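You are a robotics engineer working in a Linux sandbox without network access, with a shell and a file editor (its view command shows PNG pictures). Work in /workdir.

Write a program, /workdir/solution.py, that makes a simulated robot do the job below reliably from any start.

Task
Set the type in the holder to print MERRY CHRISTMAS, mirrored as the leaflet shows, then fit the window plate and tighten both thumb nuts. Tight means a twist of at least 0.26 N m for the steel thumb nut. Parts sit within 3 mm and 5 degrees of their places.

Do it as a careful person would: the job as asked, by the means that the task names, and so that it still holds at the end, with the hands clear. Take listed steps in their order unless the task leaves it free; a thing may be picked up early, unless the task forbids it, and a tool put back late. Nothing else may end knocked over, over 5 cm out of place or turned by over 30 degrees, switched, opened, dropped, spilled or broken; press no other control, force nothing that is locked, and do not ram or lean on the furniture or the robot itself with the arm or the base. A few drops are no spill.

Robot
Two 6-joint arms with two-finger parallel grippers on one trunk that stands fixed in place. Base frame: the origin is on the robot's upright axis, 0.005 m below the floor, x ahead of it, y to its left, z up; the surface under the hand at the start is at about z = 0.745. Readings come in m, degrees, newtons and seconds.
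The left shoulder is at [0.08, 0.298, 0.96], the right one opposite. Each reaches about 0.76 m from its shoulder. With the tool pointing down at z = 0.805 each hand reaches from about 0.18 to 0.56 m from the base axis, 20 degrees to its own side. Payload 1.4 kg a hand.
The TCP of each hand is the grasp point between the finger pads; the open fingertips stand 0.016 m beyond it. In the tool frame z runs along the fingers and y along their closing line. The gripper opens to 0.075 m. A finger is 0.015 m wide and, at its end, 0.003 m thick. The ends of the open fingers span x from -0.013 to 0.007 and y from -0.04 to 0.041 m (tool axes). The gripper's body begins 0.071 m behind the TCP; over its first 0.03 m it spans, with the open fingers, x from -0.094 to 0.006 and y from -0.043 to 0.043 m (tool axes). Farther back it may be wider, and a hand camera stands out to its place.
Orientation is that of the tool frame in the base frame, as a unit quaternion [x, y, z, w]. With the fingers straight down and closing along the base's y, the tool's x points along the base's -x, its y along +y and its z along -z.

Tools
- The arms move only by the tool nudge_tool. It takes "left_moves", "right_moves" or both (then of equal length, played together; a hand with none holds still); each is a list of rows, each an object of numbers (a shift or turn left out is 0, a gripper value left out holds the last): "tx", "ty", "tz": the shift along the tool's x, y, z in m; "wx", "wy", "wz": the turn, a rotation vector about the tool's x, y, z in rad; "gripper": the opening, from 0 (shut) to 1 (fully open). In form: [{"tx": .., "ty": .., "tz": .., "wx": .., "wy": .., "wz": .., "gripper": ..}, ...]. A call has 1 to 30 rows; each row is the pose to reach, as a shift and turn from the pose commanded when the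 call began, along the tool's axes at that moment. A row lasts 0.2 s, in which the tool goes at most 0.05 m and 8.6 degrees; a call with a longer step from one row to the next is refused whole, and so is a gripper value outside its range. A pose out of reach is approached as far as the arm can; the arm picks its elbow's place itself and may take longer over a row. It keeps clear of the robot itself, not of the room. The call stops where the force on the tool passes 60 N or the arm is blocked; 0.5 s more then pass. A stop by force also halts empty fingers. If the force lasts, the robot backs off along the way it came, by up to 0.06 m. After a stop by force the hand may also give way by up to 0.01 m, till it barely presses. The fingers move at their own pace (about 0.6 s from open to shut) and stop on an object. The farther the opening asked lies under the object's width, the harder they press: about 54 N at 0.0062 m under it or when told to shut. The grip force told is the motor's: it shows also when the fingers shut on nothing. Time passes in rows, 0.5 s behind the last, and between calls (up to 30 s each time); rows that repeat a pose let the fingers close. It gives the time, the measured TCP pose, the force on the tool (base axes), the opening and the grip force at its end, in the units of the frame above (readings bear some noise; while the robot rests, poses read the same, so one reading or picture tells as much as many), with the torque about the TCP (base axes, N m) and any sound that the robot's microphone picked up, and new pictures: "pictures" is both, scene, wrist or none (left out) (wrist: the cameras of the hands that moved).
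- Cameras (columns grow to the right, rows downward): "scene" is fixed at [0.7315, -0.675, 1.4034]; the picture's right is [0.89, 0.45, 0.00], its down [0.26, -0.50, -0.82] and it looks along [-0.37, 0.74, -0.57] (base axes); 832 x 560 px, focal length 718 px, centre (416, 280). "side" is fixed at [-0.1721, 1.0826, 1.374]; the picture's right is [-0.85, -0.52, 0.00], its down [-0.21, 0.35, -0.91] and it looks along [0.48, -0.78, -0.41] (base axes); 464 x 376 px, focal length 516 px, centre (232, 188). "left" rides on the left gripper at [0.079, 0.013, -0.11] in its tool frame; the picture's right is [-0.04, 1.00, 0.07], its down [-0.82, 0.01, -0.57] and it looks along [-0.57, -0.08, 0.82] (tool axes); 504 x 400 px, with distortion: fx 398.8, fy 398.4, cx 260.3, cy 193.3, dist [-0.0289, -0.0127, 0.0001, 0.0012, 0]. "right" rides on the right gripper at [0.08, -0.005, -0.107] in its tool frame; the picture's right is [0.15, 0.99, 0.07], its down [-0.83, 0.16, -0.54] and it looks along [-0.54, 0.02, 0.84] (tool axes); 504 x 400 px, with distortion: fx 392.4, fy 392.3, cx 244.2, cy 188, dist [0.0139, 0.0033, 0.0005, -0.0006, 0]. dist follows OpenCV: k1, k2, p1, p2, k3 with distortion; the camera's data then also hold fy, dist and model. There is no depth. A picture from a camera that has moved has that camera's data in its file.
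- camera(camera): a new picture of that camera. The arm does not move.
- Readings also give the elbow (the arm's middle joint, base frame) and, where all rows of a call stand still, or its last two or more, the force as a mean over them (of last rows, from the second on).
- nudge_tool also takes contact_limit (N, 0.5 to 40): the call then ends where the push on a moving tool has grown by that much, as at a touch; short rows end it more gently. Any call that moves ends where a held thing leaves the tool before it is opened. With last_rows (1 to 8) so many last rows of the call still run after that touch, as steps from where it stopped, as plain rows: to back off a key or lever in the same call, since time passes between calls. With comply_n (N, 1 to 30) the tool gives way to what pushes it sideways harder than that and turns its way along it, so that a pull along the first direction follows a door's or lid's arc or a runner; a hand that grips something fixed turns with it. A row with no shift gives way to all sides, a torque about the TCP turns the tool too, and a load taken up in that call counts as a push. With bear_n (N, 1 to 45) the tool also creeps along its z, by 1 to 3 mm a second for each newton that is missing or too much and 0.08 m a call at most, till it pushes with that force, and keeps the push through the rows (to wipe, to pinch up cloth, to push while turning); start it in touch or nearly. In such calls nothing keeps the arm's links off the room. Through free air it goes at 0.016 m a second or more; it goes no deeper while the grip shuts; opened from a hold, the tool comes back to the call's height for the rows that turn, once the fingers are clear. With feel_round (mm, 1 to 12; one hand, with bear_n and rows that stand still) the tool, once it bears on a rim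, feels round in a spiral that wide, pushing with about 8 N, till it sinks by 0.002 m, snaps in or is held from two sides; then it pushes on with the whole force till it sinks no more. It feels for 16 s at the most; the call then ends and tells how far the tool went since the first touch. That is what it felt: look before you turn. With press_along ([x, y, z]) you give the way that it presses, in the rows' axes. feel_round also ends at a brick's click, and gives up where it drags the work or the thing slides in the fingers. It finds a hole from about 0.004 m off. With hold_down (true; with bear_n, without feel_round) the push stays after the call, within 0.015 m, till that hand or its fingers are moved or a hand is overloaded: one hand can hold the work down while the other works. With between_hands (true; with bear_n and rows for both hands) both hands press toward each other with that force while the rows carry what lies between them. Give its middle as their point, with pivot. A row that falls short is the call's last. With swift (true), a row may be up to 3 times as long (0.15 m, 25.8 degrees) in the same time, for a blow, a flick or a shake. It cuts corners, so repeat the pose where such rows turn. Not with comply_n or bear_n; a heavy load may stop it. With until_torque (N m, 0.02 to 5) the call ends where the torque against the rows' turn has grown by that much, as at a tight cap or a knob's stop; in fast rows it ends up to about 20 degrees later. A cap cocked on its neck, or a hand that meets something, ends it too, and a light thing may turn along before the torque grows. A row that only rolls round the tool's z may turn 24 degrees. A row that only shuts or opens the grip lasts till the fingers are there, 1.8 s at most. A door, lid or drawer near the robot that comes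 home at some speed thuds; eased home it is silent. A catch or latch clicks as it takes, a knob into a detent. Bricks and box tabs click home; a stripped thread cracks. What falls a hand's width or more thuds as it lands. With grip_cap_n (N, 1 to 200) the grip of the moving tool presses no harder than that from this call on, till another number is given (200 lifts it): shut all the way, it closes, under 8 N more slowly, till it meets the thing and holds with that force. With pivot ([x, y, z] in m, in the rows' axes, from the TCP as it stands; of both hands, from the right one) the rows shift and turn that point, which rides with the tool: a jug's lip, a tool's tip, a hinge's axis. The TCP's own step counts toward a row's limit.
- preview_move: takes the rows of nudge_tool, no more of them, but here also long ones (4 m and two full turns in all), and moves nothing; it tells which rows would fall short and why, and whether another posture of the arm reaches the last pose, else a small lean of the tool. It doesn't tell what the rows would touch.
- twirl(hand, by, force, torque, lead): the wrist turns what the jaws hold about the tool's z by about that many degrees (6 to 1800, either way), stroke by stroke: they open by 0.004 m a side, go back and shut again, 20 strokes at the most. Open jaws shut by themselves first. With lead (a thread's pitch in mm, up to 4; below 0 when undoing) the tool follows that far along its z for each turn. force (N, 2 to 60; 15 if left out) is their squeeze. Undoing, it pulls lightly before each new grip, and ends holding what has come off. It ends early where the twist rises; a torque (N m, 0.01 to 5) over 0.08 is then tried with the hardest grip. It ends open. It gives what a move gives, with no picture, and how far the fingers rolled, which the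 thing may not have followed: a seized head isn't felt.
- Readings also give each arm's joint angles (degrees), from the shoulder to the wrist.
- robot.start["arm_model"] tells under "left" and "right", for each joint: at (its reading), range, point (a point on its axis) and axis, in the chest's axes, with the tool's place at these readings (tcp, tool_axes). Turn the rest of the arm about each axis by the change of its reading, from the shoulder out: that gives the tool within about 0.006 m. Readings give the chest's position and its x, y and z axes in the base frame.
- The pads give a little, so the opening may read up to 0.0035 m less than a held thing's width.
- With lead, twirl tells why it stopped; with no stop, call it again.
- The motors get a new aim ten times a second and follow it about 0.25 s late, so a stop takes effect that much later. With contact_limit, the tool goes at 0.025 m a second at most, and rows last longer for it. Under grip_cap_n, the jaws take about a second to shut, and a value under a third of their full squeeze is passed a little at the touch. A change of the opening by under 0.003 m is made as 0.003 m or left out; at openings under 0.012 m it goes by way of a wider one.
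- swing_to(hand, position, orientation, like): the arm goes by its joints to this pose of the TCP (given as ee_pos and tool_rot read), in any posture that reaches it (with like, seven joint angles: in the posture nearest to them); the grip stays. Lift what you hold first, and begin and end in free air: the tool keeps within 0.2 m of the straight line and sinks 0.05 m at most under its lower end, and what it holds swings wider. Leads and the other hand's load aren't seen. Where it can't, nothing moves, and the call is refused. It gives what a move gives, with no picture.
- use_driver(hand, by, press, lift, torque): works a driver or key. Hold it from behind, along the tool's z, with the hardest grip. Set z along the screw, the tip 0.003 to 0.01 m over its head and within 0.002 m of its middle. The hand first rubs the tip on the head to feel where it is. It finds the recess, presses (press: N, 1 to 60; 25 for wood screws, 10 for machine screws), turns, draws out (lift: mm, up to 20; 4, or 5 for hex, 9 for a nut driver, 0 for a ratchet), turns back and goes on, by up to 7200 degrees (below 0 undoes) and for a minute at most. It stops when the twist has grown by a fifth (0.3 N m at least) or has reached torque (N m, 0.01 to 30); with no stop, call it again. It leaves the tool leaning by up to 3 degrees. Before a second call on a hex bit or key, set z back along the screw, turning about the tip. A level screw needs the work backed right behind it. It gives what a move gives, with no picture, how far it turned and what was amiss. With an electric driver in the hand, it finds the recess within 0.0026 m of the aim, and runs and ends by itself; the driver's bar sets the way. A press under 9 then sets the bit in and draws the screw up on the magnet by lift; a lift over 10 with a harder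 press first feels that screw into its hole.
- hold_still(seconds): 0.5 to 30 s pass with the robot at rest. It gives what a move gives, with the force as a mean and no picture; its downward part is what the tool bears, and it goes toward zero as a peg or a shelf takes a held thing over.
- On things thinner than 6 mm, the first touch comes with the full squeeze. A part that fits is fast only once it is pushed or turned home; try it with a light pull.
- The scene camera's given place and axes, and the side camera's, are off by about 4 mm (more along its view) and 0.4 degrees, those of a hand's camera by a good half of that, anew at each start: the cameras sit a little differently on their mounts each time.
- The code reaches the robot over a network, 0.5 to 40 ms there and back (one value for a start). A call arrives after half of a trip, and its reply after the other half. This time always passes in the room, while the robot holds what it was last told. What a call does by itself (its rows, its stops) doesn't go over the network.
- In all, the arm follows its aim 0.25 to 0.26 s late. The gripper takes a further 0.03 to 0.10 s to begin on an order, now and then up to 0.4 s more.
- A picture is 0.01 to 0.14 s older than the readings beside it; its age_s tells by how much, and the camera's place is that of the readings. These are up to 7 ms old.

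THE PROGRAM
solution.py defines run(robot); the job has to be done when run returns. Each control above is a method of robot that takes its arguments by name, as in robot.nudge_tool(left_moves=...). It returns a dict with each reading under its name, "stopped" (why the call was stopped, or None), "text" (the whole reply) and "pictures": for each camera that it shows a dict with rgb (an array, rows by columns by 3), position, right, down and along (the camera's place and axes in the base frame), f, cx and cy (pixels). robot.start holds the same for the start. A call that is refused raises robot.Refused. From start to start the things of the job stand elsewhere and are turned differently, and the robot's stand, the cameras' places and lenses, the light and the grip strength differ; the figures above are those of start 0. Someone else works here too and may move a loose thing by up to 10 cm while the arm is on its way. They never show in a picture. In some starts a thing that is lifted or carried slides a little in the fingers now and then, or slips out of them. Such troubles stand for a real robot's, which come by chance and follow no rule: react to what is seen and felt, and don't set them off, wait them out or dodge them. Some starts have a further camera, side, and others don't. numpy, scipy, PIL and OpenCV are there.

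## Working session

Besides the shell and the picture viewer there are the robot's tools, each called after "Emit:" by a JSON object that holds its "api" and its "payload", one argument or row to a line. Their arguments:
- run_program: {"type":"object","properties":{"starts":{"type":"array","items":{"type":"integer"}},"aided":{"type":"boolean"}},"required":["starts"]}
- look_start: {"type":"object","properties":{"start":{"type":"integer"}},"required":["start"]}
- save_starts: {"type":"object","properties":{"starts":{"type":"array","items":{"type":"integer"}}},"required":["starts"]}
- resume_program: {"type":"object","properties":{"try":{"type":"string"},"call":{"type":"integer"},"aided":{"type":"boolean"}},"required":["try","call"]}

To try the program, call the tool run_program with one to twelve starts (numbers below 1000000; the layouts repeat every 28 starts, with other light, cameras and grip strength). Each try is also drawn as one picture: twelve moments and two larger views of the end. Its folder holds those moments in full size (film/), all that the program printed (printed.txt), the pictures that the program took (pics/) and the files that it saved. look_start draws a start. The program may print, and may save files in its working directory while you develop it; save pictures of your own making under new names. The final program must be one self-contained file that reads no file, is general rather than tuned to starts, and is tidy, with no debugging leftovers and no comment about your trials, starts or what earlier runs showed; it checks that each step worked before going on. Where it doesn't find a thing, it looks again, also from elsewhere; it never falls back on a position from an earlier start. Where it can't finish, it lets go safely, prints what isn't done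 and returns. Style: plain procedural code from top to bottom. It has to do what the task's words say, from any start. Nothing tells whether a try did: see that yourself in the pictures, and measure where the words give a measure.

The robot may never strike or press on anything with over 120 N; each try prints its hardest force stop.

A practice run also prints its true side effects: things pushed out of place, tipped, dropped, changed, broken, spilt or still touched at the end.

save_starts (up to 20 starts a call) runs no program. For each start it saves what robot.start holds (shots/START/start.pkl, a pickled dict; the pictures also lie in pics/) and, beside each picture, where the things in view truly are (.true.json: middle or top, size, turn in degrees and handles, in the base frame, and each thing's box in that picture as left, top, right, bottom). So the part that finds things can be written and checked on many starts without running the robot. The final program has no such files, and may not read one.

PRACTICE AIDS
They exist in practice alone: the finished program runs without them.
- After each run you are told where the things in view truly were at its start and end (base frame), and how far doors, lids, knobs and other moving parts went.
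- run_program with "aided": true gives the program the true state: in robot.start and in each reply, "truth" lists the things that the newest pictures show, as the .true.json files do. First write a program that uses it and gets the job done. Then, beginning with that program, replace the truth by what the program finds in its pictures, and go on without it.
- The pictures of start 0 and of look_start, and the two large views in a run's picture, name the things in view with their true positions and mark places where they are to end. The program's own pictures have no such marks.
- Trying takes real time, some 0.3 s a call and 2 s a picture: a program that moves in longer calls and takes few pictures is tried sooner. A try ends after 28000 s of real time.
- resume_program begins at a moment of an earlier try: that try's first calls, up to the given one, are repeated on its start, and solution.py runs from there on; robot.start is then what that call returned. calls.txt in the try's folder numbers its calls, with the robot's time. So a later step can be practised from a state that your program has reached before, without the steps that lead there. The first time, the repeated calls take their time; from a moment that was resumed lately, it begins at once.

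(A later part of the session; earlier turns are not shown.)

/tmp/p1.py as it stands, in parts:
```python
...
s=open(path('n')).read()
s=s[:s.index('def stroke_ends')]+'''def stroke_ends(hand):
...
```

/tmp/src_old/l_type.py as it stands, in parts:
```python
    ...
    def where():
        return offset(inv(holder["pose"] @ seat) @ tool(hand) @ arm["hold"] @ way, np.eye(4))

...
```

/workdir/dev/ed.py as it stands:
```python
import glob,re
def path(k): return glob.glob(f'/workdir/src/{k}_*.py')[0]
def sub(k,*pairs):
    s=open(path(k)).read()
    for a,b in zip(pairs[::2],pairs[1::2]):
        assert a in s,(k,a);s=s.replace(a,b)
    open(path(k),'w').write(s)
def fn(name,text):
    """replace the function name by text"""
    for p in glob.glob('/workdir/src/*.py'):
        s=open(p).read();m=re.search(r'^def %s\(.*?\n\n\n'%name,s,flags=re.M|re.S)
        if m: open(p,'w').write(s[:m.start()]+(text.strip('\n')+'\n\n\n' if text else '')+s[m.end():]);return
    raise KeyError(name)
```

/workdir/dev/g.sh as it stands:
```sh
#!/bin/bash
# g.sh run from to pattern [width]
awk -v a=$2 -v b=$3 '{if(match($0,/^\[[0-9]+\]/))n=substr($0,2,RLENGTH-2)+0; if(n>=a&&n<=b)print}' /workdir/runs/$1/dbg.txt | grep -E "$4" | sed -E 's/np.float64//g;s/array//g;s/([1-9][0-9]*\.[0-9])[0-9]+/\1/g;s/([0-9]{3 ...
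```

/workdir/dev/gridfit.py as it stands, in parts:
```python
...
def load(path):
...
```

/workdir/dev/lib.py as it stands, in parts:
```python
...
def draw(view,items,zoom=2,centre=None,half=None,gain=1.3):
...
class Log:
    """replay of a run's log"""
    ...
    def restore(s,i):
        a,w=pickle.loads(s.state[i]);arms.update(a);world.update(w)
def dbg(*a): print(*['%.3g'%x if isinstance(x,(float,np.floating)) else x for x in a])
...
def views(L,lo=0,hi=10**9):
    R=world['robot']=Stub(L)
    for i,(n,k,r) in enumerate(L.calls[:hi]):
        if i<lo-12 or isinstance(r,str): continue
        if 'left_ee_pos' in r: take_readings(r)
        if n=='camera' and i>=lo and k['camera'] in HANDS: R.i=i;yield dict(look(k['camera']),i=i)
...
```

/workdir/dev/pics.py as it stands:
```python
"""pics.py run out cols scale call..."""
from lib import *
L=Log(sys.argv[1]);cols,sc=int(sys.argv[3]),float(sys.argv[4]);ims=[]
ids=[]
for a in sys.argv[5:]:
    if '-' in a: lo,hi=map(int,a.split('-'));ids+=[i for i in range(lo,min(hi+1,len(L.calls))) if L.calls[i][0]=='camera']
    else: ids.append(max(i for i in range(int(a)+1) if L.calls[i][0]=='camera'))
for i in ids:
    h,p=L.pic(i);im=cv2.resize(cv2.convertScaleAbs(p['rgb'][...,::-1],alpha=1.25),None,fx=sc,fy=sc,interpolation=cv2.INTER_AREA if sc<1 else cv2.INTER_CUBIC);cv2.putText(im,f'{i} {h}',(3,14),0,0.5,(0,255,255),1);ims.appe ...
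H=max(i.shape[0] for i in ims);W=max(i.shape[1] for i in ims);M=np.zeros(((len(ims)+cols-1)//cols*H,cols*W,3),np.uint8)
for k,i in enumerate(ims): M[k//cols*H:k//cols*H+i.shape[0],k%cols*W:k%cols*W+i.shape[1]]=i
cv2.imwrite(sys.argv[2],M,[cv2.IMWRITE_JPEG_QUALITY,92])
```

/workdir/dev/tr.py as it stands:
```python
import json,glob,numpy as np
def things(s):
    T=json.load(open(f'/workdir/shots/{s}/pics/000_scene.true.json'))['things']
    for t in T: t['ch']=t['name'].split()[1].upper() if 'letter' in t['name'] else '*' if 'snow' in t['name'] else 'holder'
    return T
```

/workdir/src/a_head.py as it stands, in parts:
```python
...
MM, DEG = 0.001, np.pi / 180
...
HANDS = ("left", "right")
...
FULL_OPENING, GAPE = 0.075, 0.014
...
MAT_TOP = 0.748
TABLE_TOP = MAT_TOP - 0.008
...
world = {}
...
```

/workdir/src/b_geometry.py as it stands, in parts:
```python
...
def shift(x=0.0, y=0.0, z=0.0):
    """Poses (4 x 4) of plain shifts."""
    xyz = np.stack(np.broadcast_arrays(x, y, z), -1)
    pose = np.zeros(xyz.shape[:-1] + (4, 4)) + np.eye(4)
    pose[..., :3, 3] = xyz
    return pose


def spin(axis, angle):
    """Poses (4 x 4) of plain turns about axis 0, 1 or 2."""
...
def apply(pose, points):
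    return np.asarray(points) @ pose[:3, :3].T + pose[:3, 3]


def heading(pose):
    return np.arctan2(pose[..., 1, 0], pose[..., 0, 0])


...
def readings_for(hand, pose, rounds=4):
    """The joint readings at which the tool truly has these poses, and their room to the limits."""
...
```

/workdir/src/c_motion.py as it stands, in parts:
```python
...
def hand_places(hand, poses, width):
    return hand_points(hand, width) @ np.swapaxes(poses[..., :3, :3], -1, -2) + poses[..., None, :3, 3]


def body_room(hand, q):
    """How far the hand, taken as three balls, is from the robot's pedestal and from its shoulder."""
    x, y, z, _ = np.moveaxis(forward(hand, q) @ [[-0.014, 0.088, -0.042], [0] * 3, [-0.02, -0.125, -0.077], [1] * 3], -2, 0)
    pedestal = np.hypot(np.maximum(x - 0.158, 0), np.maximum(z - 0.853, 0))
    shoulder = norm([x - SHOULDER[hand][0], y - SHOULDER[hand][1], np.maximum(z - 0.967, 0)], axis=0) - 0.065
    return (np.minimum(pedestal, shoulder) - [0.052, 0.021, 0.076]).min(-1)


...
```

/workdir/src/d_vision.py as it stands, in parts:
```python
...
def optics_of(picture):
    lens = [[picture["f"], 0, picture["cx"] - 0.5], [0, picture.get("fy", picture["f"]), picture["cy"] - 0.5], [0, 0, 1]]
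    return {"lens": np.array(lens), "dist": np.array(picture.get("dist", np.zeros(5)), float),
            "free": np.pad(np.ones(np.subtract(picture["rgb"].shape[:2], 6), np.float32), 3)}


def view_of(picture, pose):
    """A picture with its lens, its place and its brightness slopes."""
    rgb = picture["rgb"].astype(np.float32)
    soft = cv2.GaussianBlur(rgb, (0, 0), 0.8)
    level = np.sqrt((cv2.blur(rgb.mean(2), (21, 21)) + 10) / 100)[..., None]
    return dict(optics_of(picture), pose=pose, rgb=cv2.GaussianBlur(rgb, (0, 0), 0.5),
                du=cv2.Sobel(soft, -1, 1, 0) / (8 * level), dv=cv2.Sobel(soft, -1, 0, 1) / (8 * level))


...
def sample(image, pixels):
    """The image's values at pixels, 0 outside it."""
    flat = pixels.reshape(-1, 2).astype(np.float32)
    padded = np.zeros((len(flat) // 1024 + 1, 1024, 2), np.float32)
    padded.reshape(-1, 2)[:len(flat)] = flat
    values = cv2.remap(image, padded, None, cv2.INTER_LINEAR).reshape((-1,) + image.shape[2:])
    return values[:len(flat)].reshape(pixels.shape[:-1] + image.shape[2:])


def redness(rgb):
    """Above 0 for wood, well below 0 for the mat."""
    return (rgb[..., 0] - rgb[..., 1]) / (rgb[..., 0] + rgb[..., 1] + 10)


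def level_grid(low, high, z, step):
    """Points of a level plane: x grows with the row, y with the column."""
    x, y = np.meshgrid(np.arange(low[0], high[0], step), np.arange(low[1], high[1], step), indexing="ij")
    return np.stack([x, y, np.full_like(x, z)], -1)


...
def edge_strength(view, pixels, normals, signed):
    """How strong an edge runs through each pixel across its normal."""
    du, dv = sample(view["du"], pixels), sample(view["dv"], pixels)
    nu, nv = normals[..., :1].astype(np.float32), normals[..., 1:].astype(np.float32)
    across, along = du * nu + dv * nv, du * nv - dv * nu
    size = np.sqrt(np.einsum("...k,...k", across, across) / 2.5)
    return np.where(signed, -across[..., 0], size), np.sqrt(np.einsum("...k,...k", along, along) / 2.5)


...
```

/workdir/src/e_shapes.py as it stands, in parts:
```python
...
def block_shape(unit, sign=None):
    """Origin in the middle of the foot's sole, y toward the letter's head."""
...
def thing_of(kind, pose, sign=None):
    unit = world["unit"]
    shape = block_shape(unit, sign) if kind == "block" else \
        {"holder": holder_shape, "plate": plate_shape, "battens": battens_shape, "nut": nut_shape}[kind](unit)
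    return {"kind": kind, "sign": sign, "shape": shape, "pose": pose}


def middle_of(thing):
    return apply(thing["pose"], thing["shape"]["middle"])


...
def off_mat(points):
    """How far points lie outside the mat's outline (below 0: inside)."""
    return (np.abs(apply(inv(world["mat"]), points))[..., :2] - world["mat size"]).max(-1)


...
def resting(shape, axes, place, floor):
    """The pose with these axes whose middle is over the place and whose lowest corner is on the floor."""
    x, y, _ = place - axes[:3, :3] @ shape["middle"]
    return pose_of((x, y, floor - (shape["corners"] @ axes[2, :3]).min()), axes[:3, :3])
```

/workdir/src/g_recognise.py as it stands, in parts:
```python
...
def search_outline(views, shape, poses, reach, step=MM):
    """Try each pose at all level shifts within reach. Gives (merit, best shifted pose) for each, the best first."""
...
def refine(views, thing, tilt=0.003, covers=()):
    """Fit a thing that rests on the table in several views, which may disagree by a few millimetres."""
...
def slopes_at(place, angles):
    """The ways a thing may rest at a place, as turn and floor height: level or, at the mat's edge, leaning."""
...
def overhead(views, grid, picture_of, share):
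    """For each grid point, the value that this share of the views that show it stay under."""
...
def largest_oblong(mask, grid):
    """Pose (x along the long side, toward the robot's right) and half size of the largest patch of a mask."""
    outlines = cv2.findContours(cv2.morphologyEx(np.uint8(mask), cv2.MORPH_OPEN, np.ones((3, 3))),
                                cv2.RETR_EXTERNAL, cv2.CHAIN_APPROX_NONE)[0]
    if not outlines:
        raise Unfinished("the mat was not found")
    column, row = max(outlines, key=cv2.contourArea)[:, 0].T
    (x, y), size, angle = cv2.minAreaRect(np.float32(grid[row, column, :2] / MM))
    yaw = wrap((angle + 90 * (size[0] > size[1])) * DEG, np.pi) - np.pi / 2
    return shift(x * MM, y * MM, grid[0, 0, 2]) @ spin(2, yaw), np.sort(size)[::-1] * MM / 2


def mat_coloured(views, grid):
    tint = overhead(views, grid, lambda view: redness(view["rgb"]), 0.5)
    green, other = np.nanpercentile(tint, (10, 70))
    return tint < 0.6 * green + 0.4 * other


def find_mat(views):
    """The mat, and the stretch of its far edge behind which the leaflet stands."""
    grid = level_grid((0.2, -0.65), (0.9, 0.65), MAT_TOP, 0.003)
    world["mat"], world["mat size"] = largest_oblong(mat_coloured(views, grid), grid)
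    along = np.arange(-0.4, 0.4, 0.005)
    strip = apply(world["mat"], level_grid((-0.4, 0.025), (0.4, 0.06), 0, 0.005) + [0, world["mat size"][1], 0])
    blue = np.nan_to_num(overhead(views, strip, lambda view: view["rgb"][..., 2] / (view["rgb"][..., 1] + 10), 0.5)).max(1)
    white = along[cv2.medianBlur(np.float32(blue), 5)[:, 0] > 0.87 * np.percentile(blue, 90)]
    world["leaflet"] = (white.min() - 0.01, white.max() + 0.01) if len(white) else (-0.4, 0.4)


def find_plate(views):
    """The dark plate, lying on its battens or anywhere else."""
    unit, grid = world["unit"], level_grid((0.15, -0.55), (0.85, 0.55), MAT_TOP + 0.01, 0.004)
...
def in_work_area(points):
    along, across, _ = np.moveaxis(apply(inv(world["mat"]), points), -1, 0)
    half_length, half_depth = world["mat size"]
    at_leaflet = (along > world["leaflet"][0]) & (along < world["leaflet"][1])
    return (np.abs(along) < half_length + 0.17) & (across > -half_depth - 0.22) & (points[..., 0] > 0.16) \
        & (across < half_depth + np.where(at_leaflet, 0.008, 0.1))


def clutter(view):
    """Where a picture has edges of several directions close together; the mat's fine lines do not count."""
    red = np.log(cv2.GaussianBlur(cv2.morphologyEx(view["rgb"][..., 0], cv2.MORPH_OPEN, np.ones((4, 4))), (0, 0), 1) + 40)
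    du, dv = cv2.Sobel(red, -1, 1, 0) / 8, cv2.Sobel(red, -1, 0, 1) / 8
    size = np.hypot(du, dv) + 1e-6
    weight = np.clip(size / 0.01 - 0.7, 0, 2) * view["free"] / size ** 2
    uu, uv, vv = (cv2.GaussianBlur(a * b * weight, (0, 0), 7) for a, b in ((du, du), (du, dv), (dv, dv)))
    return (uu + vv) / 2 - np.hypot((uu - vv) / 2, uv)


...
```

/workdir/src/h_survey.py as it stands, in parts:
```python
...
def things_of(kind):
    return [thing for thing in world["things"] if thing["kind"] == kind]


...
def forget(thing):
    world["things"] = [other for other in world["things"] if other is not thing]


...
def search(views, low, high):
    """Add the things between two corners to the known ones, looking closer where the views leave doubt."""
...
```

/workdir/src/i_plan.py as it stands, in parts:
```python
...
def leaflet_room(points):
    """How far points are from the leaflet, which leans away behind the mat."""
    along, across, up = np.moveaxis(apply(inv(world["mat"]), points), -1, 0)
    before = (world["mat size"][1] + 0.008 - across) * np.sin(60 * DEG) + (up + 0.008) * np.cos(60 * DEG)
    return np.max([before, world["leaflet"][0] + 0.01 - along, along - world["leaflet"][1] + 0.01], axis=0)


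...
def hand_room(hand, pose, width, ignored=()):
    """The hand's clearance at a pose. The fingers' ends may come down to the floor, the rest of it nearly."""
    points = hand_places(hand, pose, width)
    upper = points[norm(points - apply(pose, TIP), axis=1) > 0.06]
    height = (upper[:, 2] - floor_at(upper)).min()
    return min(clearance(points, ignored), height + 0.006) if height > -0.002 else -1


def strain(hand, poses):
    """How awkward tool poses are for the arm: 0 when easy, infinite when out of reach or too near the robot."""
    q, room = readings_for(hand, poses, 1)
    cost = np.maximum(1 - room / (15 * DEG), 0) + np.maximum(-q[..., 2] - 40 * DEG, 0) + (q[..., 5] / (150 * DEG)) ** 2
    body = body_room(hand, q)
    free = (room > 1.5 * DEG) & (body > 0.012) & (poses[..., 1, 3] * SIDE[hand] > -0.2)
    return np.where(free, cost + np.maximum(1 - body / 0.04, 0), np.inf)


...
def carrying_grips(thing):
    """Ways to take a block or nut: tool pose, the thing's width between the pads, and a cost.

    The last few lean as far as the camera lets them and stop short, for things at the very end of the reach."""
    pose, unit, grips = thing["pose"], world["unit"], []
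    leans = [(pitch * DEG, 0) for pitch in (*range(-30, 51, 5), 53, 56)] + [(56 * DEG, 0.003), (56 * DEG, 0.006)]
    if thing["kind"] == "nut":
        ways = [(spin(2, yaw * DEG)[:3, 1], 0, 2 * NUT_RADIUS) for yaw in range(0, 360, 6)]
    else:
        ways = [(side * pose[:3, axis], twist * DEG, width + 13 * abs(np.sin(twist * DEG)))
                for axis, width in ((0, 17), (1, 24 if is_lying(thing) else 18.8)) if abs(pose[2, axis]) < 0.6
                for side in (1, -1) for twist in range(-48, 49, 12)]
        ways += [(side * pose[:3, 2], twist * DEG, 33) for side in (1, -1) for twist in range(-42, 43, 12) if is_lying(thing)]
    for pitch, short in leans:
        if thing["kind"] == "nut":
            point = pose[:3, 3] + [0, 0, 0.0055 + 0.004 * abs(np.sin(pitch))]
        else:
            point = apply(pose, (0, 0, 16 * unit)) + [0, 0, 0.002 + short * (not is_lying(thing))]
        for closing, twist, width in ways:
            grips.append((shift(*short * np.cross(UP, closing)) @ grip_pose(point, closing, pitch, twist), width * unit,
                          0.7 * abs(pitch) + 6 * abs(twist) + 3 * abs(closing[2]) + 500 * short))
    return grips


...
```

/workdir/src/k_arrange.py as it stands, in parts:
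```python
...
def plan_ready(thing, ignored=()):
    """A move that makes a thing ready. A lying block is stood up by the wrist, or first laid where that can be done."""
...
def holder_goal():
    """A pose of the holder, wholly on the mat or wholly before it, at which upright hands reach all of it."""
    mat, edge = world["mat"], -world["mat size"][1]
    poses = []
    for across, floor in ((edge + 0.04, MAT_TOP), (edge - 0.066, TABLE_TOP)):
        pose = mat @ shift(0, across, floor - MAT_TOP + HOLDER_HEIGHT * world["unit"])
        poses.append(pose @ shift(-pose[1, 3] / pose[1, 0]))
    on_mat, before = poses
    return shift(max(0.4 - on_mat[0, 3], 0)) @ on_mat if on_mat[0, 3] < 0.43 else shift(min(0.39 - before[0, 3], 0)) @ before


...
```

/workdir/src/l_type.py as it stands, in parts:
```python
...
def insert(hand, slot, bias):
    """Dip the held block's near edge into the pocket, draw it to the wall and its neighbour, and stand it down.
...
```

```bash
cd /workdir && python - <<'E'
import sys;sys.path.insert(0,'dev')
from ed import *
sub('d','''    level = np.sqrt((cv2.blur(rgb.mean(2), (21, 21)) + 10) / 100)[..., None]
    return dict(optics_of(picture), pose=pose, rgb=cv2.GaussianBlur(rgb, (0, 0), 0.5),
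                du=cv2.Sobel(soft, -1, 1, 0) / (8 * level), dv=cv2.Sobel(soft, -1, 0, 1) / (8 * level))''',
'''    gain = 80 / np.sqrt(cv2.blur(rgb.mean(2), (21, 21)) + 10)[..., None]
    return dict(optics_of(picture), pose=pose, rgb=np.uint8(cv2.GaussianBlur(rgb, (0, 0), 0.5) + 0.5),
                du=np.int16(cv2.Sobel(soft, -1, 1, 0) * gain), dv=np.int16(cv2.Sobel(soft, -1, 0, 1) * gain))''',
'"""A picture with its lens, its place and its brightness slopes."""','"""A picture with its lens, its place and its brightness slopes (in 64ths)."""',
'sample(view["du"], pixels), sample(view["dv"], pixels)','sample(view["du"], pixels) / 64, sample(view["dv"], pixels) / 64',
'return values[:len(flat)].reshape(','return np.float32(values[:len(flat)]).reshape(',
'6), np.float32), 3)','6), np.uint8), 3)',
'return (rgb[..., 0] - rgb[..., 1]) / (rgb[..., 0] + rgb[..., 1] + 10)','red, green = np.float32(rgb[..., 0]), np.float32(rgb[..., 1])\n    return (red - green) / (red + green + 10)')
sub('g','cv2.morphologyEx(view["rgb"][..., 0], cv2.MORPH_OPEN, np.ones((4, 4))), (0, 0), 1) + 40)','red, (0, 0), 1) + 40)',
'    red = np.log(cv2.GaussianBlur(','    red = cv2.morphologyEx(np.float32(view["rgb"][..., 0]), cv2.MORPH_OPEN, np.ones((4, 4)))\n    red = np.log(cv2.GaussianBlur(',
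'np.sort(size)[::-1] * MM / 2','np.sort(size)[::-1] * MM / 2 + 0.002',
'''    at_leaflet = (along > world["leaflet"][0]) & (along < world["leaflet"][1])
''','''    left, right, foot = world["leaflet"]
''','''(across < half_depth + np.where(at_leaflet, 0.008, 0.1))''','''(across < np.where((along > left - 0.02) & (along < right + 0.02), foot - 0.02, half_depth + 0.1))''')
fn('find_mat','''
def find_mat(views):
    """The mat and, in its frame, the ends and the foot of the white leaflet behind it."""
    grid = level_grid((0.2, -0.65), (0.9, 0.65), MAT_TOP, 0.003)
    world["mat"], world["mat size"] = largest_oblong(mat_coloured(views, grid), grid)
    strip = level_grid((-0.4, 0.016), (0.4, 0.07), TABLE_TOP - MAT_TOP, 0.002) + [0, world["mat size"][1], 0]
    blue = np.nan_to_num(overhead(views, apply(world["mat"], strip), lambda view: view["rgb"][..., 2], 0.5))
    steps = cv2.blur(blue[:, 3:] - blue[:, :-3], (1, 5))
    foot = steps.sum(0).argmax()
    along = strip[steps[:, foot] > 0.35 * np.percentile(steps[:, foot], 80), 0, 0]
    left, right = (along.min(), along.max()) if len(along) > 150 else (-0.4, 0.4)
    world["leaflet"] = (left, right, strip[0, foot, 1])
''')
sub('i','''    before = (world["mat size"][1] + 0.008 - across) * np.sin(60 * DEG) + (up + 0.008) * np.cos(60 * DEG)
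    return np.max([before, world["leaflet"][0] + 0.01 - along, along - world["leaflet"][1] + 0.01], axis=0)''',
'''    left, right, foot = world["leaflet"]
    before = (foot - across) * np.sin(60 * DEG) + (up + MAT_TOP - TABLE_TOP) * np.cos(60 * DEG)
    return np.max([before, left - along, along - right], axis=0)''')
sub('k','edge + 0.04,','edge + 0.042,','edge - 0.066','edge - 0.064')
E
cd dev; cat > t1.py <<'E'
from lib import *
import resource
ims=[]
for r in ['029_start%d'%s for s in (3,10,14,17,19,22,25,26,27)]:
    L=Log(r);k=min(L.state);L.restore(k);V=[v for v in views(L,20,k)];n=max(i for i,v in enumerate(V) if any(v['links'] is s['links'] or np.allclose(v['links'],s['links'],atol=2e-3) for s in world['sightings']))
    k1=int([l for l in open(f'../runs/{r}/dbg.txt') if 'busy' in l][0].split(']')[0][1:]);V=[v for v in V[n+1:] if v['i']<k1]
    find_mat(V);l=world['leaflet'];print(r,len(V),np.array(l)/MM,(l[1]-l[0])/MM,(l[2]-world['mat size'][1])/MM)
    # slope of the leaflet
    best=[]
    for a in range(54,76,2):
        g=level_grid((l[0],0.02),(l[1],0.12),0,0.002);g=apply(world['mat']@shift(0,l[2],-0.008)@spin(0,a*DEG),g)
        lo,hi=(overhead(V,g,lambda v:v['rgb'][...,2],s) for s in (0,1));best.append((np.nanmean((hi-lo)[hi>lo]),a))
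    print('  slope',min(best))
    del L,V
E
python t1.py
```

```text
Traceback (most recent call last):
  File "/workdir/dev/t1.py", line 5, in <module>
    L=Log(r);k=min(L.state);L.restore(k);V=[v for v in views(L,20,k)];n=max(i for i,v in enumerate(V) if any(v['links'] is s['links'] or np.allclose(v['links'],s['links'],atol=2e-3) for s in world['sightings']))
                                                                        ~~~^^^^^^^^^^^^^^^^^^^^^^^^^^^^^^^^^^^^^^^^^^^^^^^^^^^^^^^^^^^^^^^^^^^^^^^^^^^^^^^^^^^^^^^^^^^^^^^^^^^^^^^^^^^^^^^^^^^^^^^^^^^^^^^^^^^^^^^^
ValueError: max() iterable argument is empty
```

```bash
cd /workdir/dev; cat >> lib.py <<'E'
def at(run,pat,n=0):
    import re
    return int([l for l in open(f'/workdir/runs/{run}/dbg.txt') if re.search(pat,l)][n].split(']')[0][1:])
def survey_views(L):
    L.restore(min(L.state));return list(views(L,at(L.run,'calibrated right'),at(L.run,'busy')))
E
python - <<'E'
import re
s=open('t1.py').read().split('\n')
s[4]='    L=Log(r);V=survey_views(L)';s[5]=''
open('t1.py','w').write('\n'.join(s))
E
python t1.py
```

```text
029_start3 32 [-196.    194.    195.69] 390.00000000000034 36.00000000000003
  slope (np.float32(30.359201), 64)
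029_start10 30 [-178.    248.    192.39] 426.0000000000004 32.00000000000003
  slope (np.float32(23.133049), 68)
029_start14 29 [-226.    222.    185.55] 448.0000000000004 25.999999999999996
  slope (np.float32(30.235819), 64)
029_start17 39 [-118.    284.    193.51] 402.00000000000034 42.00000000000001
  slope (np.float32(28.913385), 70)
029_start19 32 [-132.    278.    195.02] 410.00000000000034 42.000000000000036
  slope (np.float32(31.795557), 64)
029_start22 32 [-218.    192.    184.55] 410.00000000000034 24.00000000000002
  slope (np.float32(35.782387), 68)
029_start25 27 [-210.    202.    193.76] 412.00000000000034 44.00000000000001
  slope (np.float32(23.60145), 70)
029_start26 32 [-218.    206.    185.57] 424.00000000000034 30.0
  slope (np.float32(20.291985), 64)
029_start27 31 [-172.    204.    187.97] 376.00000000000034 32.0
  slope (np.float32(28.02227), 68)
```

```bash
cd /workdir && python - <<'E'
import sys;sys.path.insert(0,'dev')
from ed import *
sub('g','''    along = strip[steps[:, foot] > 0.35 * np.percentile(steps[:, foot], 80), 0, 0]
    left, right = (along.min(), along.max()) if len(along) > 150 else (-0.4, 0.4)''',
'''    white = np.median(blue[:, foot:].max(1)[steps[:, foot] > 0.5 * steps[:, foot].max()])
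    along = strip[cv2.medianBlur(blue[:, foot:].max(1), 5)[:, 0] > 0.8 * white, 0, 0]
    left, right = (along.min(), along.max()) if len(along) > 150 else (-0.4, 0.4)''')
sub('i','60 * DEG','68 * DEG')
sub('c','pedestal = np.hypot(np.maximum(x - 0.158, 0), np.maximum(z - 0.853, 0))','pedestal = norm(np.maximum([x - 0.158, np.abs(y) - 0.43, z - 0.853], 0), axis=0)')
sub('i','range(-30, 51, 5)','range(-50, 51, 5)','body > 0.012','body > 0.008')
E
cd dev; sed -i '/slope of/,/slope.,min/d' t1.py; python t1.py; cat > t2.py <<'E'
from lib import *
L=Log('029_start14');V=survey_views(L);find_mat(V)
b=things_of('block')[-1];forget(b);print(b['pose'],off_mat(middle_of(b)))
place=np.array([.692,.02,.76]);ims=[]
for lo,hi in ((127,133),(892,898),(982,988)):
  N=list(views(L,lo,hi));print(len(N))
  yaws=spin(2,np.arange(0,180,12)*DEG);sh=block_shape(world['unit']);R=[]
  for slope,floor in slopes_at(place,(20,30,40,50,60)):
    poses=[resting(sh,slope@lie,place,floor) for lie in yaws];S=search_outline(N,sh,poses,0.028)[:3]
    g=max((refine(N,thing_of('block',p),0.1) for _,p in S),key=lambda t:t['merit']);R.append(g)
    print(round(np.arccos(slope[2,2])/DEG),round(S[0][0],2),round(g['merit'],2),round(np.arccos(g['pose'][2,2])/DEG),middle_of(g)/MM,round(heading(g['pose'])/DEG))
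  g=max(R,key=lambda t:t['merit']);ims.append(np.hstack([draw(v,[(sh,g['pose'])],4,middle_of(g),50) for v in N[:3]]))
  p=plan_ready(g);print(p and (p['cost'],p['hand']))
cv2.imwrite('/tmp/a.png',np.vstack([i for i in ims if i.shape==ims[0].shape][:2]))
L=Log('029_start25');V=survey_views(L);find_mat(V)
Y=[t for t in things_of('block') if t['sign']=='Y'][0];p=plan_ready(Y);print(p['cost'],(Y['pose']@p['grip'])[:3],p['goal'][:3,3])
E
python t2.py
```

```text
029_start3 32 [-196.    198.    195.69] 394.00000000000034 36.00000000000003
029_start10 30 [-166.    246.    192.39] 412.00000000000034 32.00000000000003
029_start14 29 [-230.    232.    185.55] 462.0000000000004 25.999999999999996
029_start17 39 [-120.    292.    193.51] 412.00000000000034 42.00000000000001
029_start19 32 [-138.    280.    195.02] 418.00000000000034 42.000000000000036
029_start22 32 [-218.    190.    184.55] 408.00000000000034 24.00000000000002
029_start25 27 [-212.    196.    193.76] 408.00000000000034 44.00000000000001
029_start26 32 [-234.    214.    185.57] 448.0000000000004 30.0
029_start27 31 [-230.    200.    187.97] 430.0000000000004 32.0
[[ 0.85 -0.05  0.52  0.7 ]
 [ 0.04  1.    0.03  0.01]
 [-0.52 -0.    0.85  0.74]
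 [ 0.    0.    0.    1.  ]] 0.01653085635430193
3
0 0.34 0.38 4 [700.59   9.23 762.86] 3
0 0.36 0.39 4 [709.07   8.39 754.44] 2
20 0.35 0.47 30 [711.82  11.66 756.54] 8
30 0.39 0.6 43 [711.77  11.6  755.4 ] 5
40 0.44 0.58 43 [710.8   11.59 756.47] 2
50 0.47 0.53 53 [708.73  12.52 757.2 ] 12
60 0.43 0.51 52 [709.84  11.51 755.85] 2
None
3
0 0.35 0.38 4 [701.18   8.81 762.3 ] 4
0 0.37 0.39 3 [708.56  11.33 754.96] 3
20 0.36 0.51 34 [712.1   11.69 756.18] 3
30 0.43 0.6 43 [711.72  11.66 755.61] 2
40 0.47 0.6 42 [710.67  11.96 756.91] 2
50 0.48 0.54 53 [708.85  12.6  757.21] 7
60 0.44 0.56 53 [708.31  13.07 757.87] 10
None
3
0 0.28 0.35 3 [700.79   7.23 762.19] 5
0 0.34 0.35 2 [705.75   9.51 756.2 ] 3
20 0.32 0.38 29 [718.98  11.29 757.23] 12
30 0.38 0.46 40 [710.66  10.11 756.05] 3
40 0.4 0.48 40 [709.32  12.5  757.53] 13
50 0.43 0.48 51 [707.75  10.95 757.02] 3
60 0.43 0.44 53 [705.28  11.01 758.56] 15
None
1.971730169231021 [[-0.63 -0.56 -0.53  0.2 ]
 [-0.43  0.83 -0.36 -0.41]
 [ 0.64 -0.   -0.77  0.77]] [ 0.26 -0.5   0.74]
```

View /tmp/a.png

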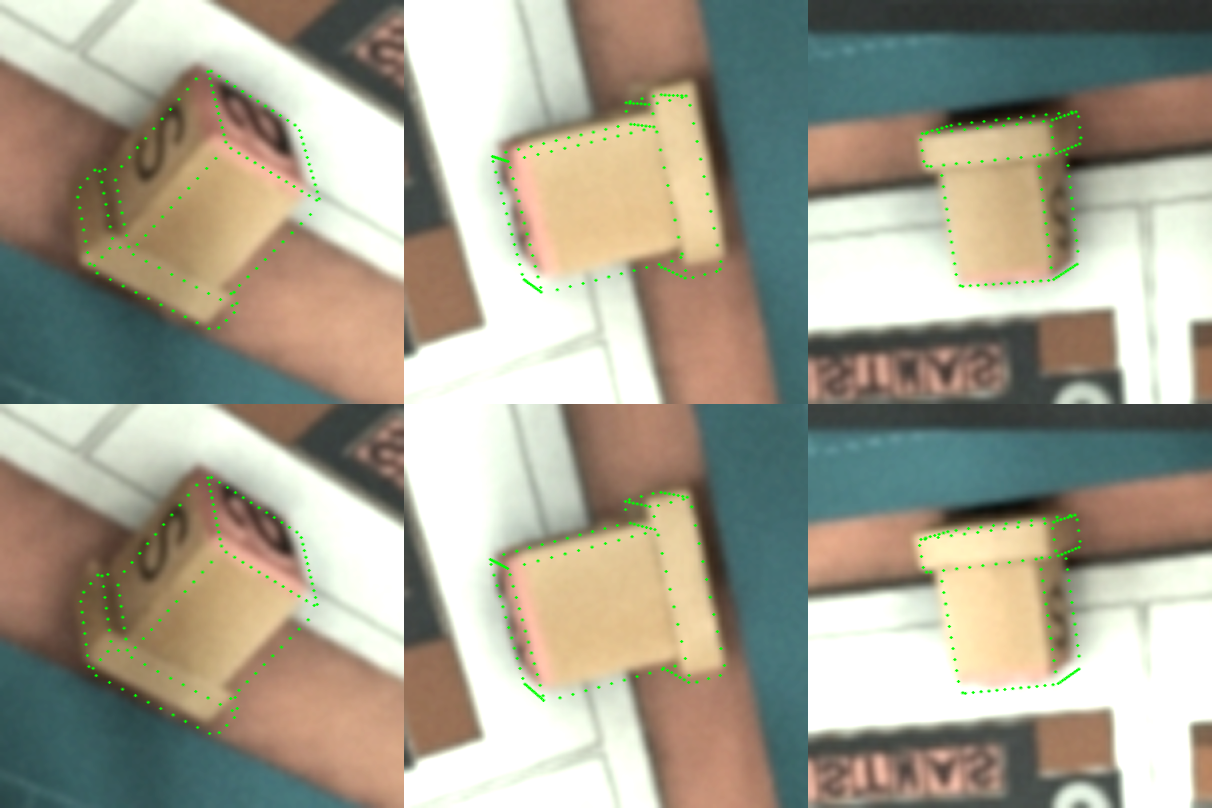

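```bash
cd /workdir/dev; cat > t2.py <<'E'
from lib import *
L=Log('029_start14');V=survey_views(L);find_mat(V)
b=things_of('block')[-1];forget(b)
place=np.array([.692,.02,.76]);N=list(views(L,127,133))
yaws=spin(2,np.arange(0,180,12)*DEG);sh=block_shape(world['unit'])
slope,floor=slopes_at(place,(40,))[-1]
poses=[resting(sh,slope@lie,place,floor) for lie in yaws];S=search_outline(N,sh,poses,0.028)[:3]
g=max((refine(N,thing_of('block',p),0.1) for _,p in S),key=lambda t:t['merit'])
print(world['unit'],leaflet_room(apply(g['pose'],sh['corners'])).min())
world.pop('robot');pickle.dump((arms,world,g),open('/tmp/s14.pkl','wb'))
G=carrying_grips(g);P=np.array([x[0] for x in G])
for h in HANDS:
  q,room=readings_for(h,P,1)
  for i in np.argsort(-room)[:10]: print(h,q[i]/DEG,round(room[i]/DEG,1),round(G[i][2],2),P[i][:3,2],round(hand_room(h,P[i],G[i][1]+GAPE)/MM,1),round(leaflet_room(hand_places(h,P[i],G[i][1]+GAPE)).min()/MM,1))
E
python t2.py
```

```text
0.001058862637125419 0.0019860097454492513
left [-23.54  81.99 -53.58 -85.4   -0.21   3.39] 20.4 6.28 [ 0.78 -0.31 -0.55] -4.5 10.4
left [-21.03  83.25 -56.11 -83.83 -12.28  -4.77] 17.9 7.54 [ 0.7  -0.47 -0.55] 3.2 6.8
left [-23.41  83.95 -56.95 -84.    -0.31   3.32] 17.1 4.78 [ 0.78 -0.31 -0.55] -1.5 6.5
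left [-20.91  85.47 -60.02 -82.13 -12.37  -4.83] 14.0 6.04 [ 0.7  -0.47 -0.55] 0.9 2.9
left [-26.    85.09 -60.54 -80.1   11.75  11.69] 13.5 5.02 [ 0.82 -0.14 -0.55] -4.7 14.2
left [-23.28  86.24 -60.99 -82.25  -0.42   3.24] 13.0 3.28 [ 0.78 -0.31 -0.55] -2.4 2.6
left [-20.8   88.22 -65.   -79.88 -12.47  -4.9 ] 9.0 4.54 [ 0.7  -0.47 -0.55] -1.0 -1.0
left [-25.86  87.81 -65.46 -77.92  11.63  11.61] 8.5 3.52 [ 0.82 -0.14 -0.55] -6.1 10.3
left [-25.72  91.98 -73.36 -74.22  11.52  11.53] 0.6 2.02 [ 0.82 -0.14 -0.55] -3.2 6.4
left [-18.79  91.82 -74.34 -72.14 -23.95 -13.36] -0.3 8.79 [ 0.59 -0.6  -0.54] -0.7 3.7
right [ 25.62  91.11 -74.65 -71.04   0.95   1.92] -0.6 6.28 [ 0.74  0.36 -0.57] 7.2 11.6
right [ 25.66  95.11 -82.46 -67.36   0.89   1.95] -8.5 4.78 [ 0.74  0.36 -0.57] 7.7 7.7
right [ 25.55  95.42 -82.46 -67.68   0.98   2.01] -8.5 3.28 [ 0.74  0.36 -0.57] 3.8 3.8
right [ 28.23  94.78 -82.46 -66.48 -11.21  -6.3 ] -8.5 5.02 [ 0.8   0.2  -0.56] -4.3 15.6
right [ 28.11  95.1  -82.46 -66.81 -11.11  -6.23] -8.5 3.52 [ 0.8   0.2  -0.56] -3.9 11.7
right [ 27.99  95.41 -82.46 -67.14 -11.01  -6.16] -8.5 2.02 [ 0.8   0.2  -0.56] -1.1 7.8
right [ 23.33  94.57 -82.46 -65.63  12.73  10.15] -8.5 7.54 [ 0.64  0.51 -0.57] 7.8 7.8
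right [ 23.23  94.88 -82.46 -65.93  12.81  10.21] -8.5 6.04 [ 0.64  0.51 -0.57] 3.9 3.9
right [ 23.13  95.19 -82.46 -66.23  12.89  10.27] -8.5 4.54 [ 0.64  0.51 -0.57] 0.0 0.0
right [ 25.58  94.36 -82.46 -63.59   0.85   2.02] -8.5 3.24 [ 0.71  0.35 -0.61] 3.6 3.6
```

```bash
cd /workdir/runs/029_start12; python - <<'E'
import json,glob,numpy as np
for f in sorted(glob.glob('pics/*.json')):
    c=json.load(open(f));p=np.array(c['position']);n=int(f[5:8])
    if n>110 and p[0]>0.5 and p[2]<0.87: print(f,p,c['along'])
E
```

```text
pics/572_left.json [0.5701 0.0624 0.7974] [0.9871, 0.1561, -0.0367]
```

```bash
cd /workdir/runs/029_start12; python - <<'E'
import json,glob,numpy as np,cv2
F=[f for f in sorted(glob.glob('pics/*.png')) if 570<=int(f[5:8])<=596]
print(F)
I=[cv2.imread(f) for f in F[:6]];I+=[I[0]*0]*(6-len(I))
cv2.imwrite('/tmp/a.png',np.vstack([np.hstack(I[:3]),np.hstack(I[3:])]))
E
sed -n 528,556p calls.txt | cut -c1-100 | tr '\n' ';'
```

```text
['pics/572_left.png', 'pics/583_left.png', 'pics/585_left.png', 'pics/588_left.png', 'pics/591_right.png']
528 943.1 s nudge_tool;529 945.0 s nudge_tool;530 948.4 s nudge_tool;531 948.4 s camera;532 953.5 s nudge_tool;533 953.5 s camera;534 959.9 s nudge_tool;535 963.2 s nudge_tool;536 963.2 s camera;537 969.0 s nudge_tool;538 972.5 s nudge_tool;539 972.5 s camera;540 974.3 s nudge_tool;541 976.2 s nudge_tool;542 977.3 s nudge_tool;543 979.2 s nudge_tool;544 981.2 s nudge_tool;545 986.5 s nudge_tool;546 986.5 s camera;547 988.9 s nudge_tool;548 990.2 s nudge_tool;549 992.1 s nudge_tool;550 992.1 s camera;551 997.3 s nudge_tool;552 997.3 s camera;553 998.8 s nudge_tool;554 1000.6 s nudge_tool;555 1003.0 s nudge_tool;556 1004.9 s nudge_tool;
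```

View /tmp/a.png

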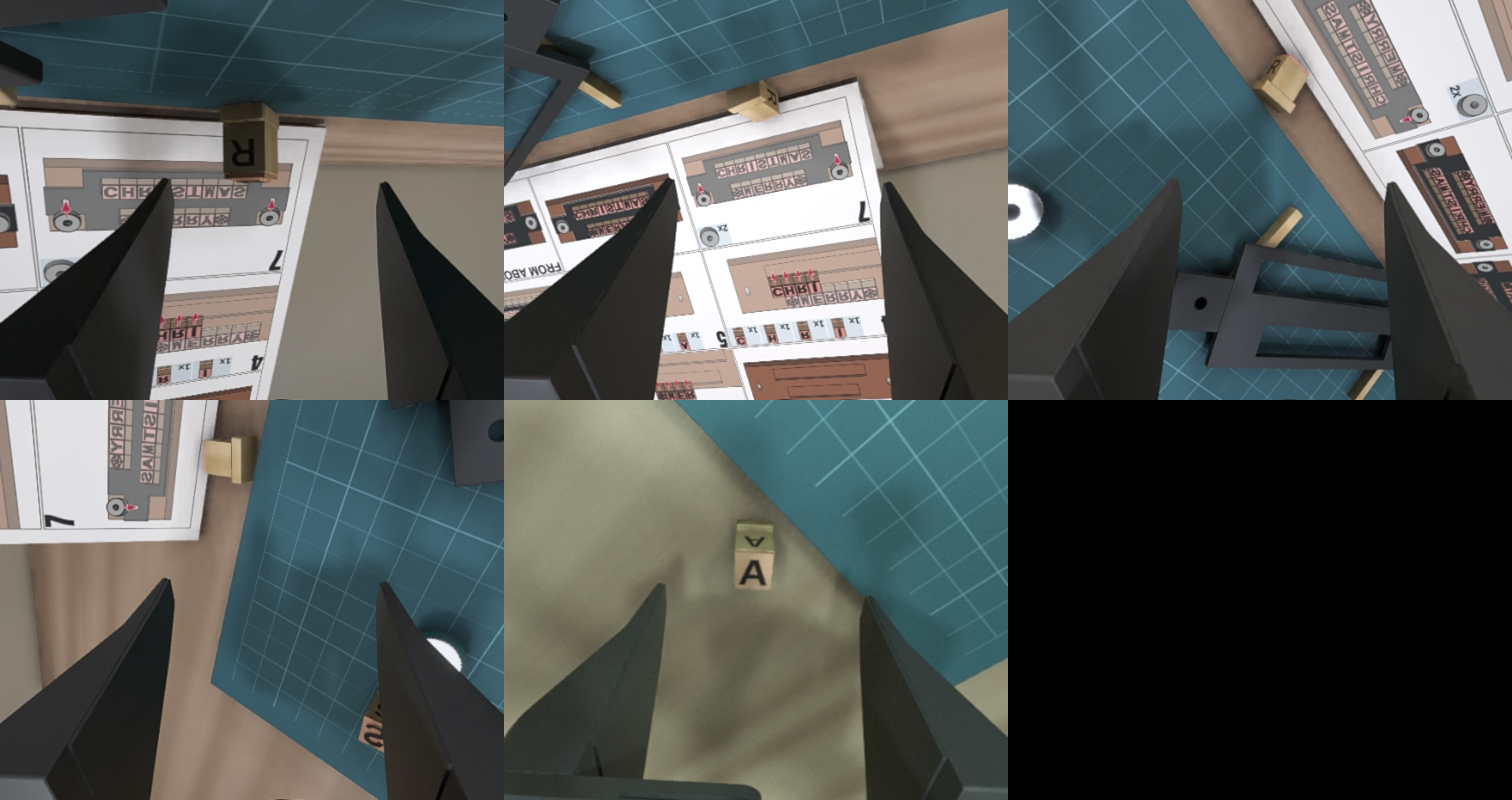

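```bash
cd /workdir; python - <<'E'
import glob,re,numpy as np
for f in sorted(glob.glob('runs/02[019]*/dbg.txt')):
    t=open(f).read();m=re.findall(r'calibrated (\w+) \[([^\]]*)\]',t)
    if m:
        a=[np.array(x[1].split(),float) for x in m];print(f[5:17],[len(x) for x in a],np.median(a[-1]).round(1),a[-1].max())
E
grep -h "again" runs/029*/dbg.txt | grep -c None; for s in 10 17 19 22 26; do echo == $s; dev/g.sh 029_start$s 0 3000 "UNSEATED|STOPPED|REFUSED|again|FIND ALL|EASE|gripped 0 |NUT|SAID" 110 | head -14; done
```

```text
021_start1/d [10, 20] 1.9 4.25
021_start11/ [10, 20] 1.4 2.54
021_start16/ [10, 20] 1.3 2.93
021_start23/ [10, 20] 2.1 3.88
021_start4/d [10, 20] 1.6 2.83
021_start6/d [10, 20] 1.8 3.53
021_start8/d [10, 20] 1.6 3.13
021_start9/d [10, 20] 1.4 3.39
029_start10/ [10, 20] 1.4 2.73
029_start14/ [10, 20] 1.5 2.63
029_start17/ [10, 20] 1.1 2.41
029_start19/ [10, 20] 1.2 2.58
029_start22/ [10, 20] 1.5 2.14
029_start25/ [10, 20] 1.3 5.24
029_start26/ [10, 20] 1.7 7.13
029_start27/ [10, 20] 1.7 2.71
029_start3/d [10, 20] 1.4 3.02
13
== 10
[822] gripped 0 27.3
[831] again [709 -87.8 760] ('nut', None, (0.72), ([0.73, -0.08, 0.75]))
== 17
[192] again [368 39.8 760] None
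[785] STOPPED stopped in row 8 (right hand): the held thing left the tool; the commanded pose is now the measu
[785] SAID nudge_tool {'stopped in row 8 (right hand)': 'the held thing left the tool; the commanded pose is n
[868] EASE right [-3.2 0.59 21.7] [-3.2 -0.3 21.6]
[935] EASE left [-8.2 4.1 21.7] [-8.2 4.2 21.6]
== 19
[244] again [421 421 760] None
== 22
[134] again [350 -90.0 760] None
== 26
[521] again [400 400 760] None
[623] again [320 200 760] ('block', None, (0.57), ([0.3 , 0.22, 0.75]))
[644] again [440 360 760] ('block', None, (0.61), ([0.42, 0.36, 0.75]))
[664] again [380 200 760] ('block', None, (0.63), ([0.36, 0.21, 0.75]))
[686] again [400 399 760] ('block', 'I', (0.65), ([0.4 , 0.4 , 0.75]))
[756] again [323 203 760] ('block', '*', (0.61), ([0.32, 0.2 , 0.75]))
```

```bash
cd /workdir/dev; ./g.sh 029_start26 500 521 "TAKE|held|confirm|gripped" 130;  ./g.sh 029_start26 580 760 "TAKE|held|confirm b|gripped|again" 130 | head -40;  ./g.sh 029_start14 696 754 "TAKE|held|confirm|gripped" 130; ./g.sh 029_start10 800 850 "TAKE|held|confirm n|gripped" 130;python pics.py 029_start26 /tmp/a.png 4 0.75 603-617 623-638 644-658 664-680
```

```text
[500] TAKE block I [693 124 761] left 0.95 to [400 400 740] lean 50
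[503] confirm block 0.65 [3.9 3.5 -1.4 -0.32 0.81 -1.3]
[507] gripped 14.8 15.7
[510] held 0.47 [2.1 0.47 -2.9 0.13 14.1 0.59]
[514] confirm block 0.18 [-6.3 -4.2 -4.5 -0.37 0.17 2.5]
[582] gripped 16.8 17.4
[586] held 0.59 [-1.1 0.52 -0.98 -0.83 -1.1 -0.51]
[604] TAKE block None [411 179 747] left 1.1 to [320 200 740] lean 50
[606] confirm block 0.57 [-0.75 2.4 -2.2 -0.18 -0.63 0.88]
[610] gripped 16.8 22.2
[613] held 0.47 [-1.6 0.05 -2.7 -0.09 -10.8 0.16]
[617] confirm block 0.06 [-8.7 -0.53 0.36 0.03 -0.27 0.48]
[623] again [320 200 760] ('block', None, (0.57), ([0.3 , 0.22, 0.75]))
[623] TAKE block None [446 410 747] left 0.82 to [440 360 741] lean 25
[625] confirm block 0.67 [1.3 -0.99 -0.65 0.06 -2.5 0.95]
[630] gripped 16.8 22.2
[633] held 0.57 [-0.33 -0.26 0.84 0.87 1.5 -0.38]
[637] confirm block 0.22 [-0.63 4.5 -0.26 1.6 0.19 1.7]
[644] again [440 360 760] ('block', None, (0.61), ([0.42, 0.36, 0.75]))
[644] TAKE block None [300 223 748] left 0.05 to [392 195 747] lean 0.12
[646] confirm block 0.58 [1.4 0.55 -0.05 -0.24 0.11 -0.86]
[650] gripped 22 22.2
[653] held 0.42 [-4.1 -0.16 -9.0 -0.03 -31.9 0.03]
[657] confirm block 0.33 [9.9 0.03 -0.45 -1.1 -1.9 0.67]
[664] again [380 200 760] ('block', None, (0.63), ([0.36, 0.21, 0.75]))
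[664] TAKE block None [416 361 747] left 1.3 to [400 400 740] lean 50
[667] confirm block 0.50 [0.62 0.39 -2.8 0.44 0.2 -0.59]
[672] gripped 16.8 22.2
[676] held 0.56 [0.92 0.2 1.7 -0.13 0.07 -0.33]
[680] confirm block 0.53 [1.1 -0.91 -1.5 -2.0 -1.9 0.13]
[686] again [400 399 760] ('block', 'I', (0.65), ([0.4 , 0.4 , 0.75]))
[686] TAKE block I [401 395 753] left 0.26 to [307 -11.0 754] lean 19.9
[688] confirm block 0.51 [1.0 0.62 0.36 0.53 0.96 -0.6]
[692] gripped 16.4 17.4
[695] held 0.59 [0.73 0.11 -0.35 0.51 -0.89 0.27]
[710] TAKE block S [603 -271 761] right 1.1 to [310 5.0 753] lean 25.4
[713] confirm block 0.70 [-1.1 -0.34 -1.5 0.08 0.54 -1.0]
[717] gripped 16.8 17.4
[720] held 0.55 [-2.9 0.03 -0.5 -0.11 0.27 -0.07]
[736] TAKE block None [363 206 746] left 1.7 to [320 200 741] lean 40
[739] confirm block 0.50 [1.9 1.5 -0.94 -0.17 0.28 0.58]
[743] gripped 16.8 22.2
[746] held 0.50 [3.1 0.1 0.69 -0.22 6.3 0.14]
[750] confirm block 0.45 [3.8 3. -1.3 -0.12 0.44 0.04]
[756] again [323 203 760] ('block', '*', (0.61), ([0.32, 0.2 , 0.75]))
[696] TAKE block None [451 -265 748] right 0.3 to [302 -174 749] lean 0.62
[698] confirm block 0.66 [0.06 2.3 0.38 -1.5 0.28 -0.74]
[703] gripped 19.3 25.4
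[707] held 0.57 [-1.7 -0.21 0.63 -0.73 1.1 0.11]
[711] confirm block 0.54 [-0.37 0.81 0.13 -0. 0.37 0.1]
[711] TAKE block None [299 -159 749] left 0.84 to [280 140 740] lean 53
[714] confirm block 0.52 [0.94 -0.57 1.1 0.25 0.28 0.52]
[719] gripped 19.6 25.4
[723] held 0.39 [-5.0 0.02 -1.7 0.22 -9.8 -0.17]
[727] confirm block 0.05 [-4.8 5.2 0.23 -0.02 -0.17 0.37]
[733] TAKE block None [279 111 748] right 0.76 to [300 -160 740] lean 50
[737] confirm block 0.54 [3.6 0.91 1.5 0.67 -0.15 0.08]
[741] gripped 19.6 25.4
[744] held 0.52 [-1.9 -0.6 1.8 -0.18 -0.05 0.01]
[748] confirm block 0.53 [0.14 0.46 -0.7 -4.0 1.9 -0.82]
[754] TAKE block M [300 -158 755] right 1.5 to [392 36.5 763] lean 19.8
[802] held 0.47 [-0.13 -0.03 -0.02 0.01 -0.01 0.]
[807] held 0.50 [0.11 -0.02 -0.02 0.01 -0.01 0.]
[815] TAKE nut None [716 -82.1 754] right 0.68 to [380 -220 740] lean 53
[818] confirm nut 0.60 [-7.5 -5.7 -0.31 -0.01 0.05 -0.]
[822] gripped 0 27.3
[831] TAKE nut None [728 -80.1 754] right 0.90 to [380 -280 740] lean 53
[833] confirm nut 0.56 [3.3 -0.63 -0.03 -0.01 0.01 -0.]
[838] gripped 26.4 27.3
[841] held 0.62 [-3.6 0.01 -0.01 -0. 0. 0.]
[845] confirm nut 0.52 [2.2 -1.6 -0.06 -0.03 -0.01 -0.]
[845] TAKE nut None [382 -281 746] right 0.00 to [341 -118 778] lean 0
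[847] confirm nut 0.62 [2.0 -0.9 0. -0. 0.01 -0.]
[850] gripped 26.1 27.3
```

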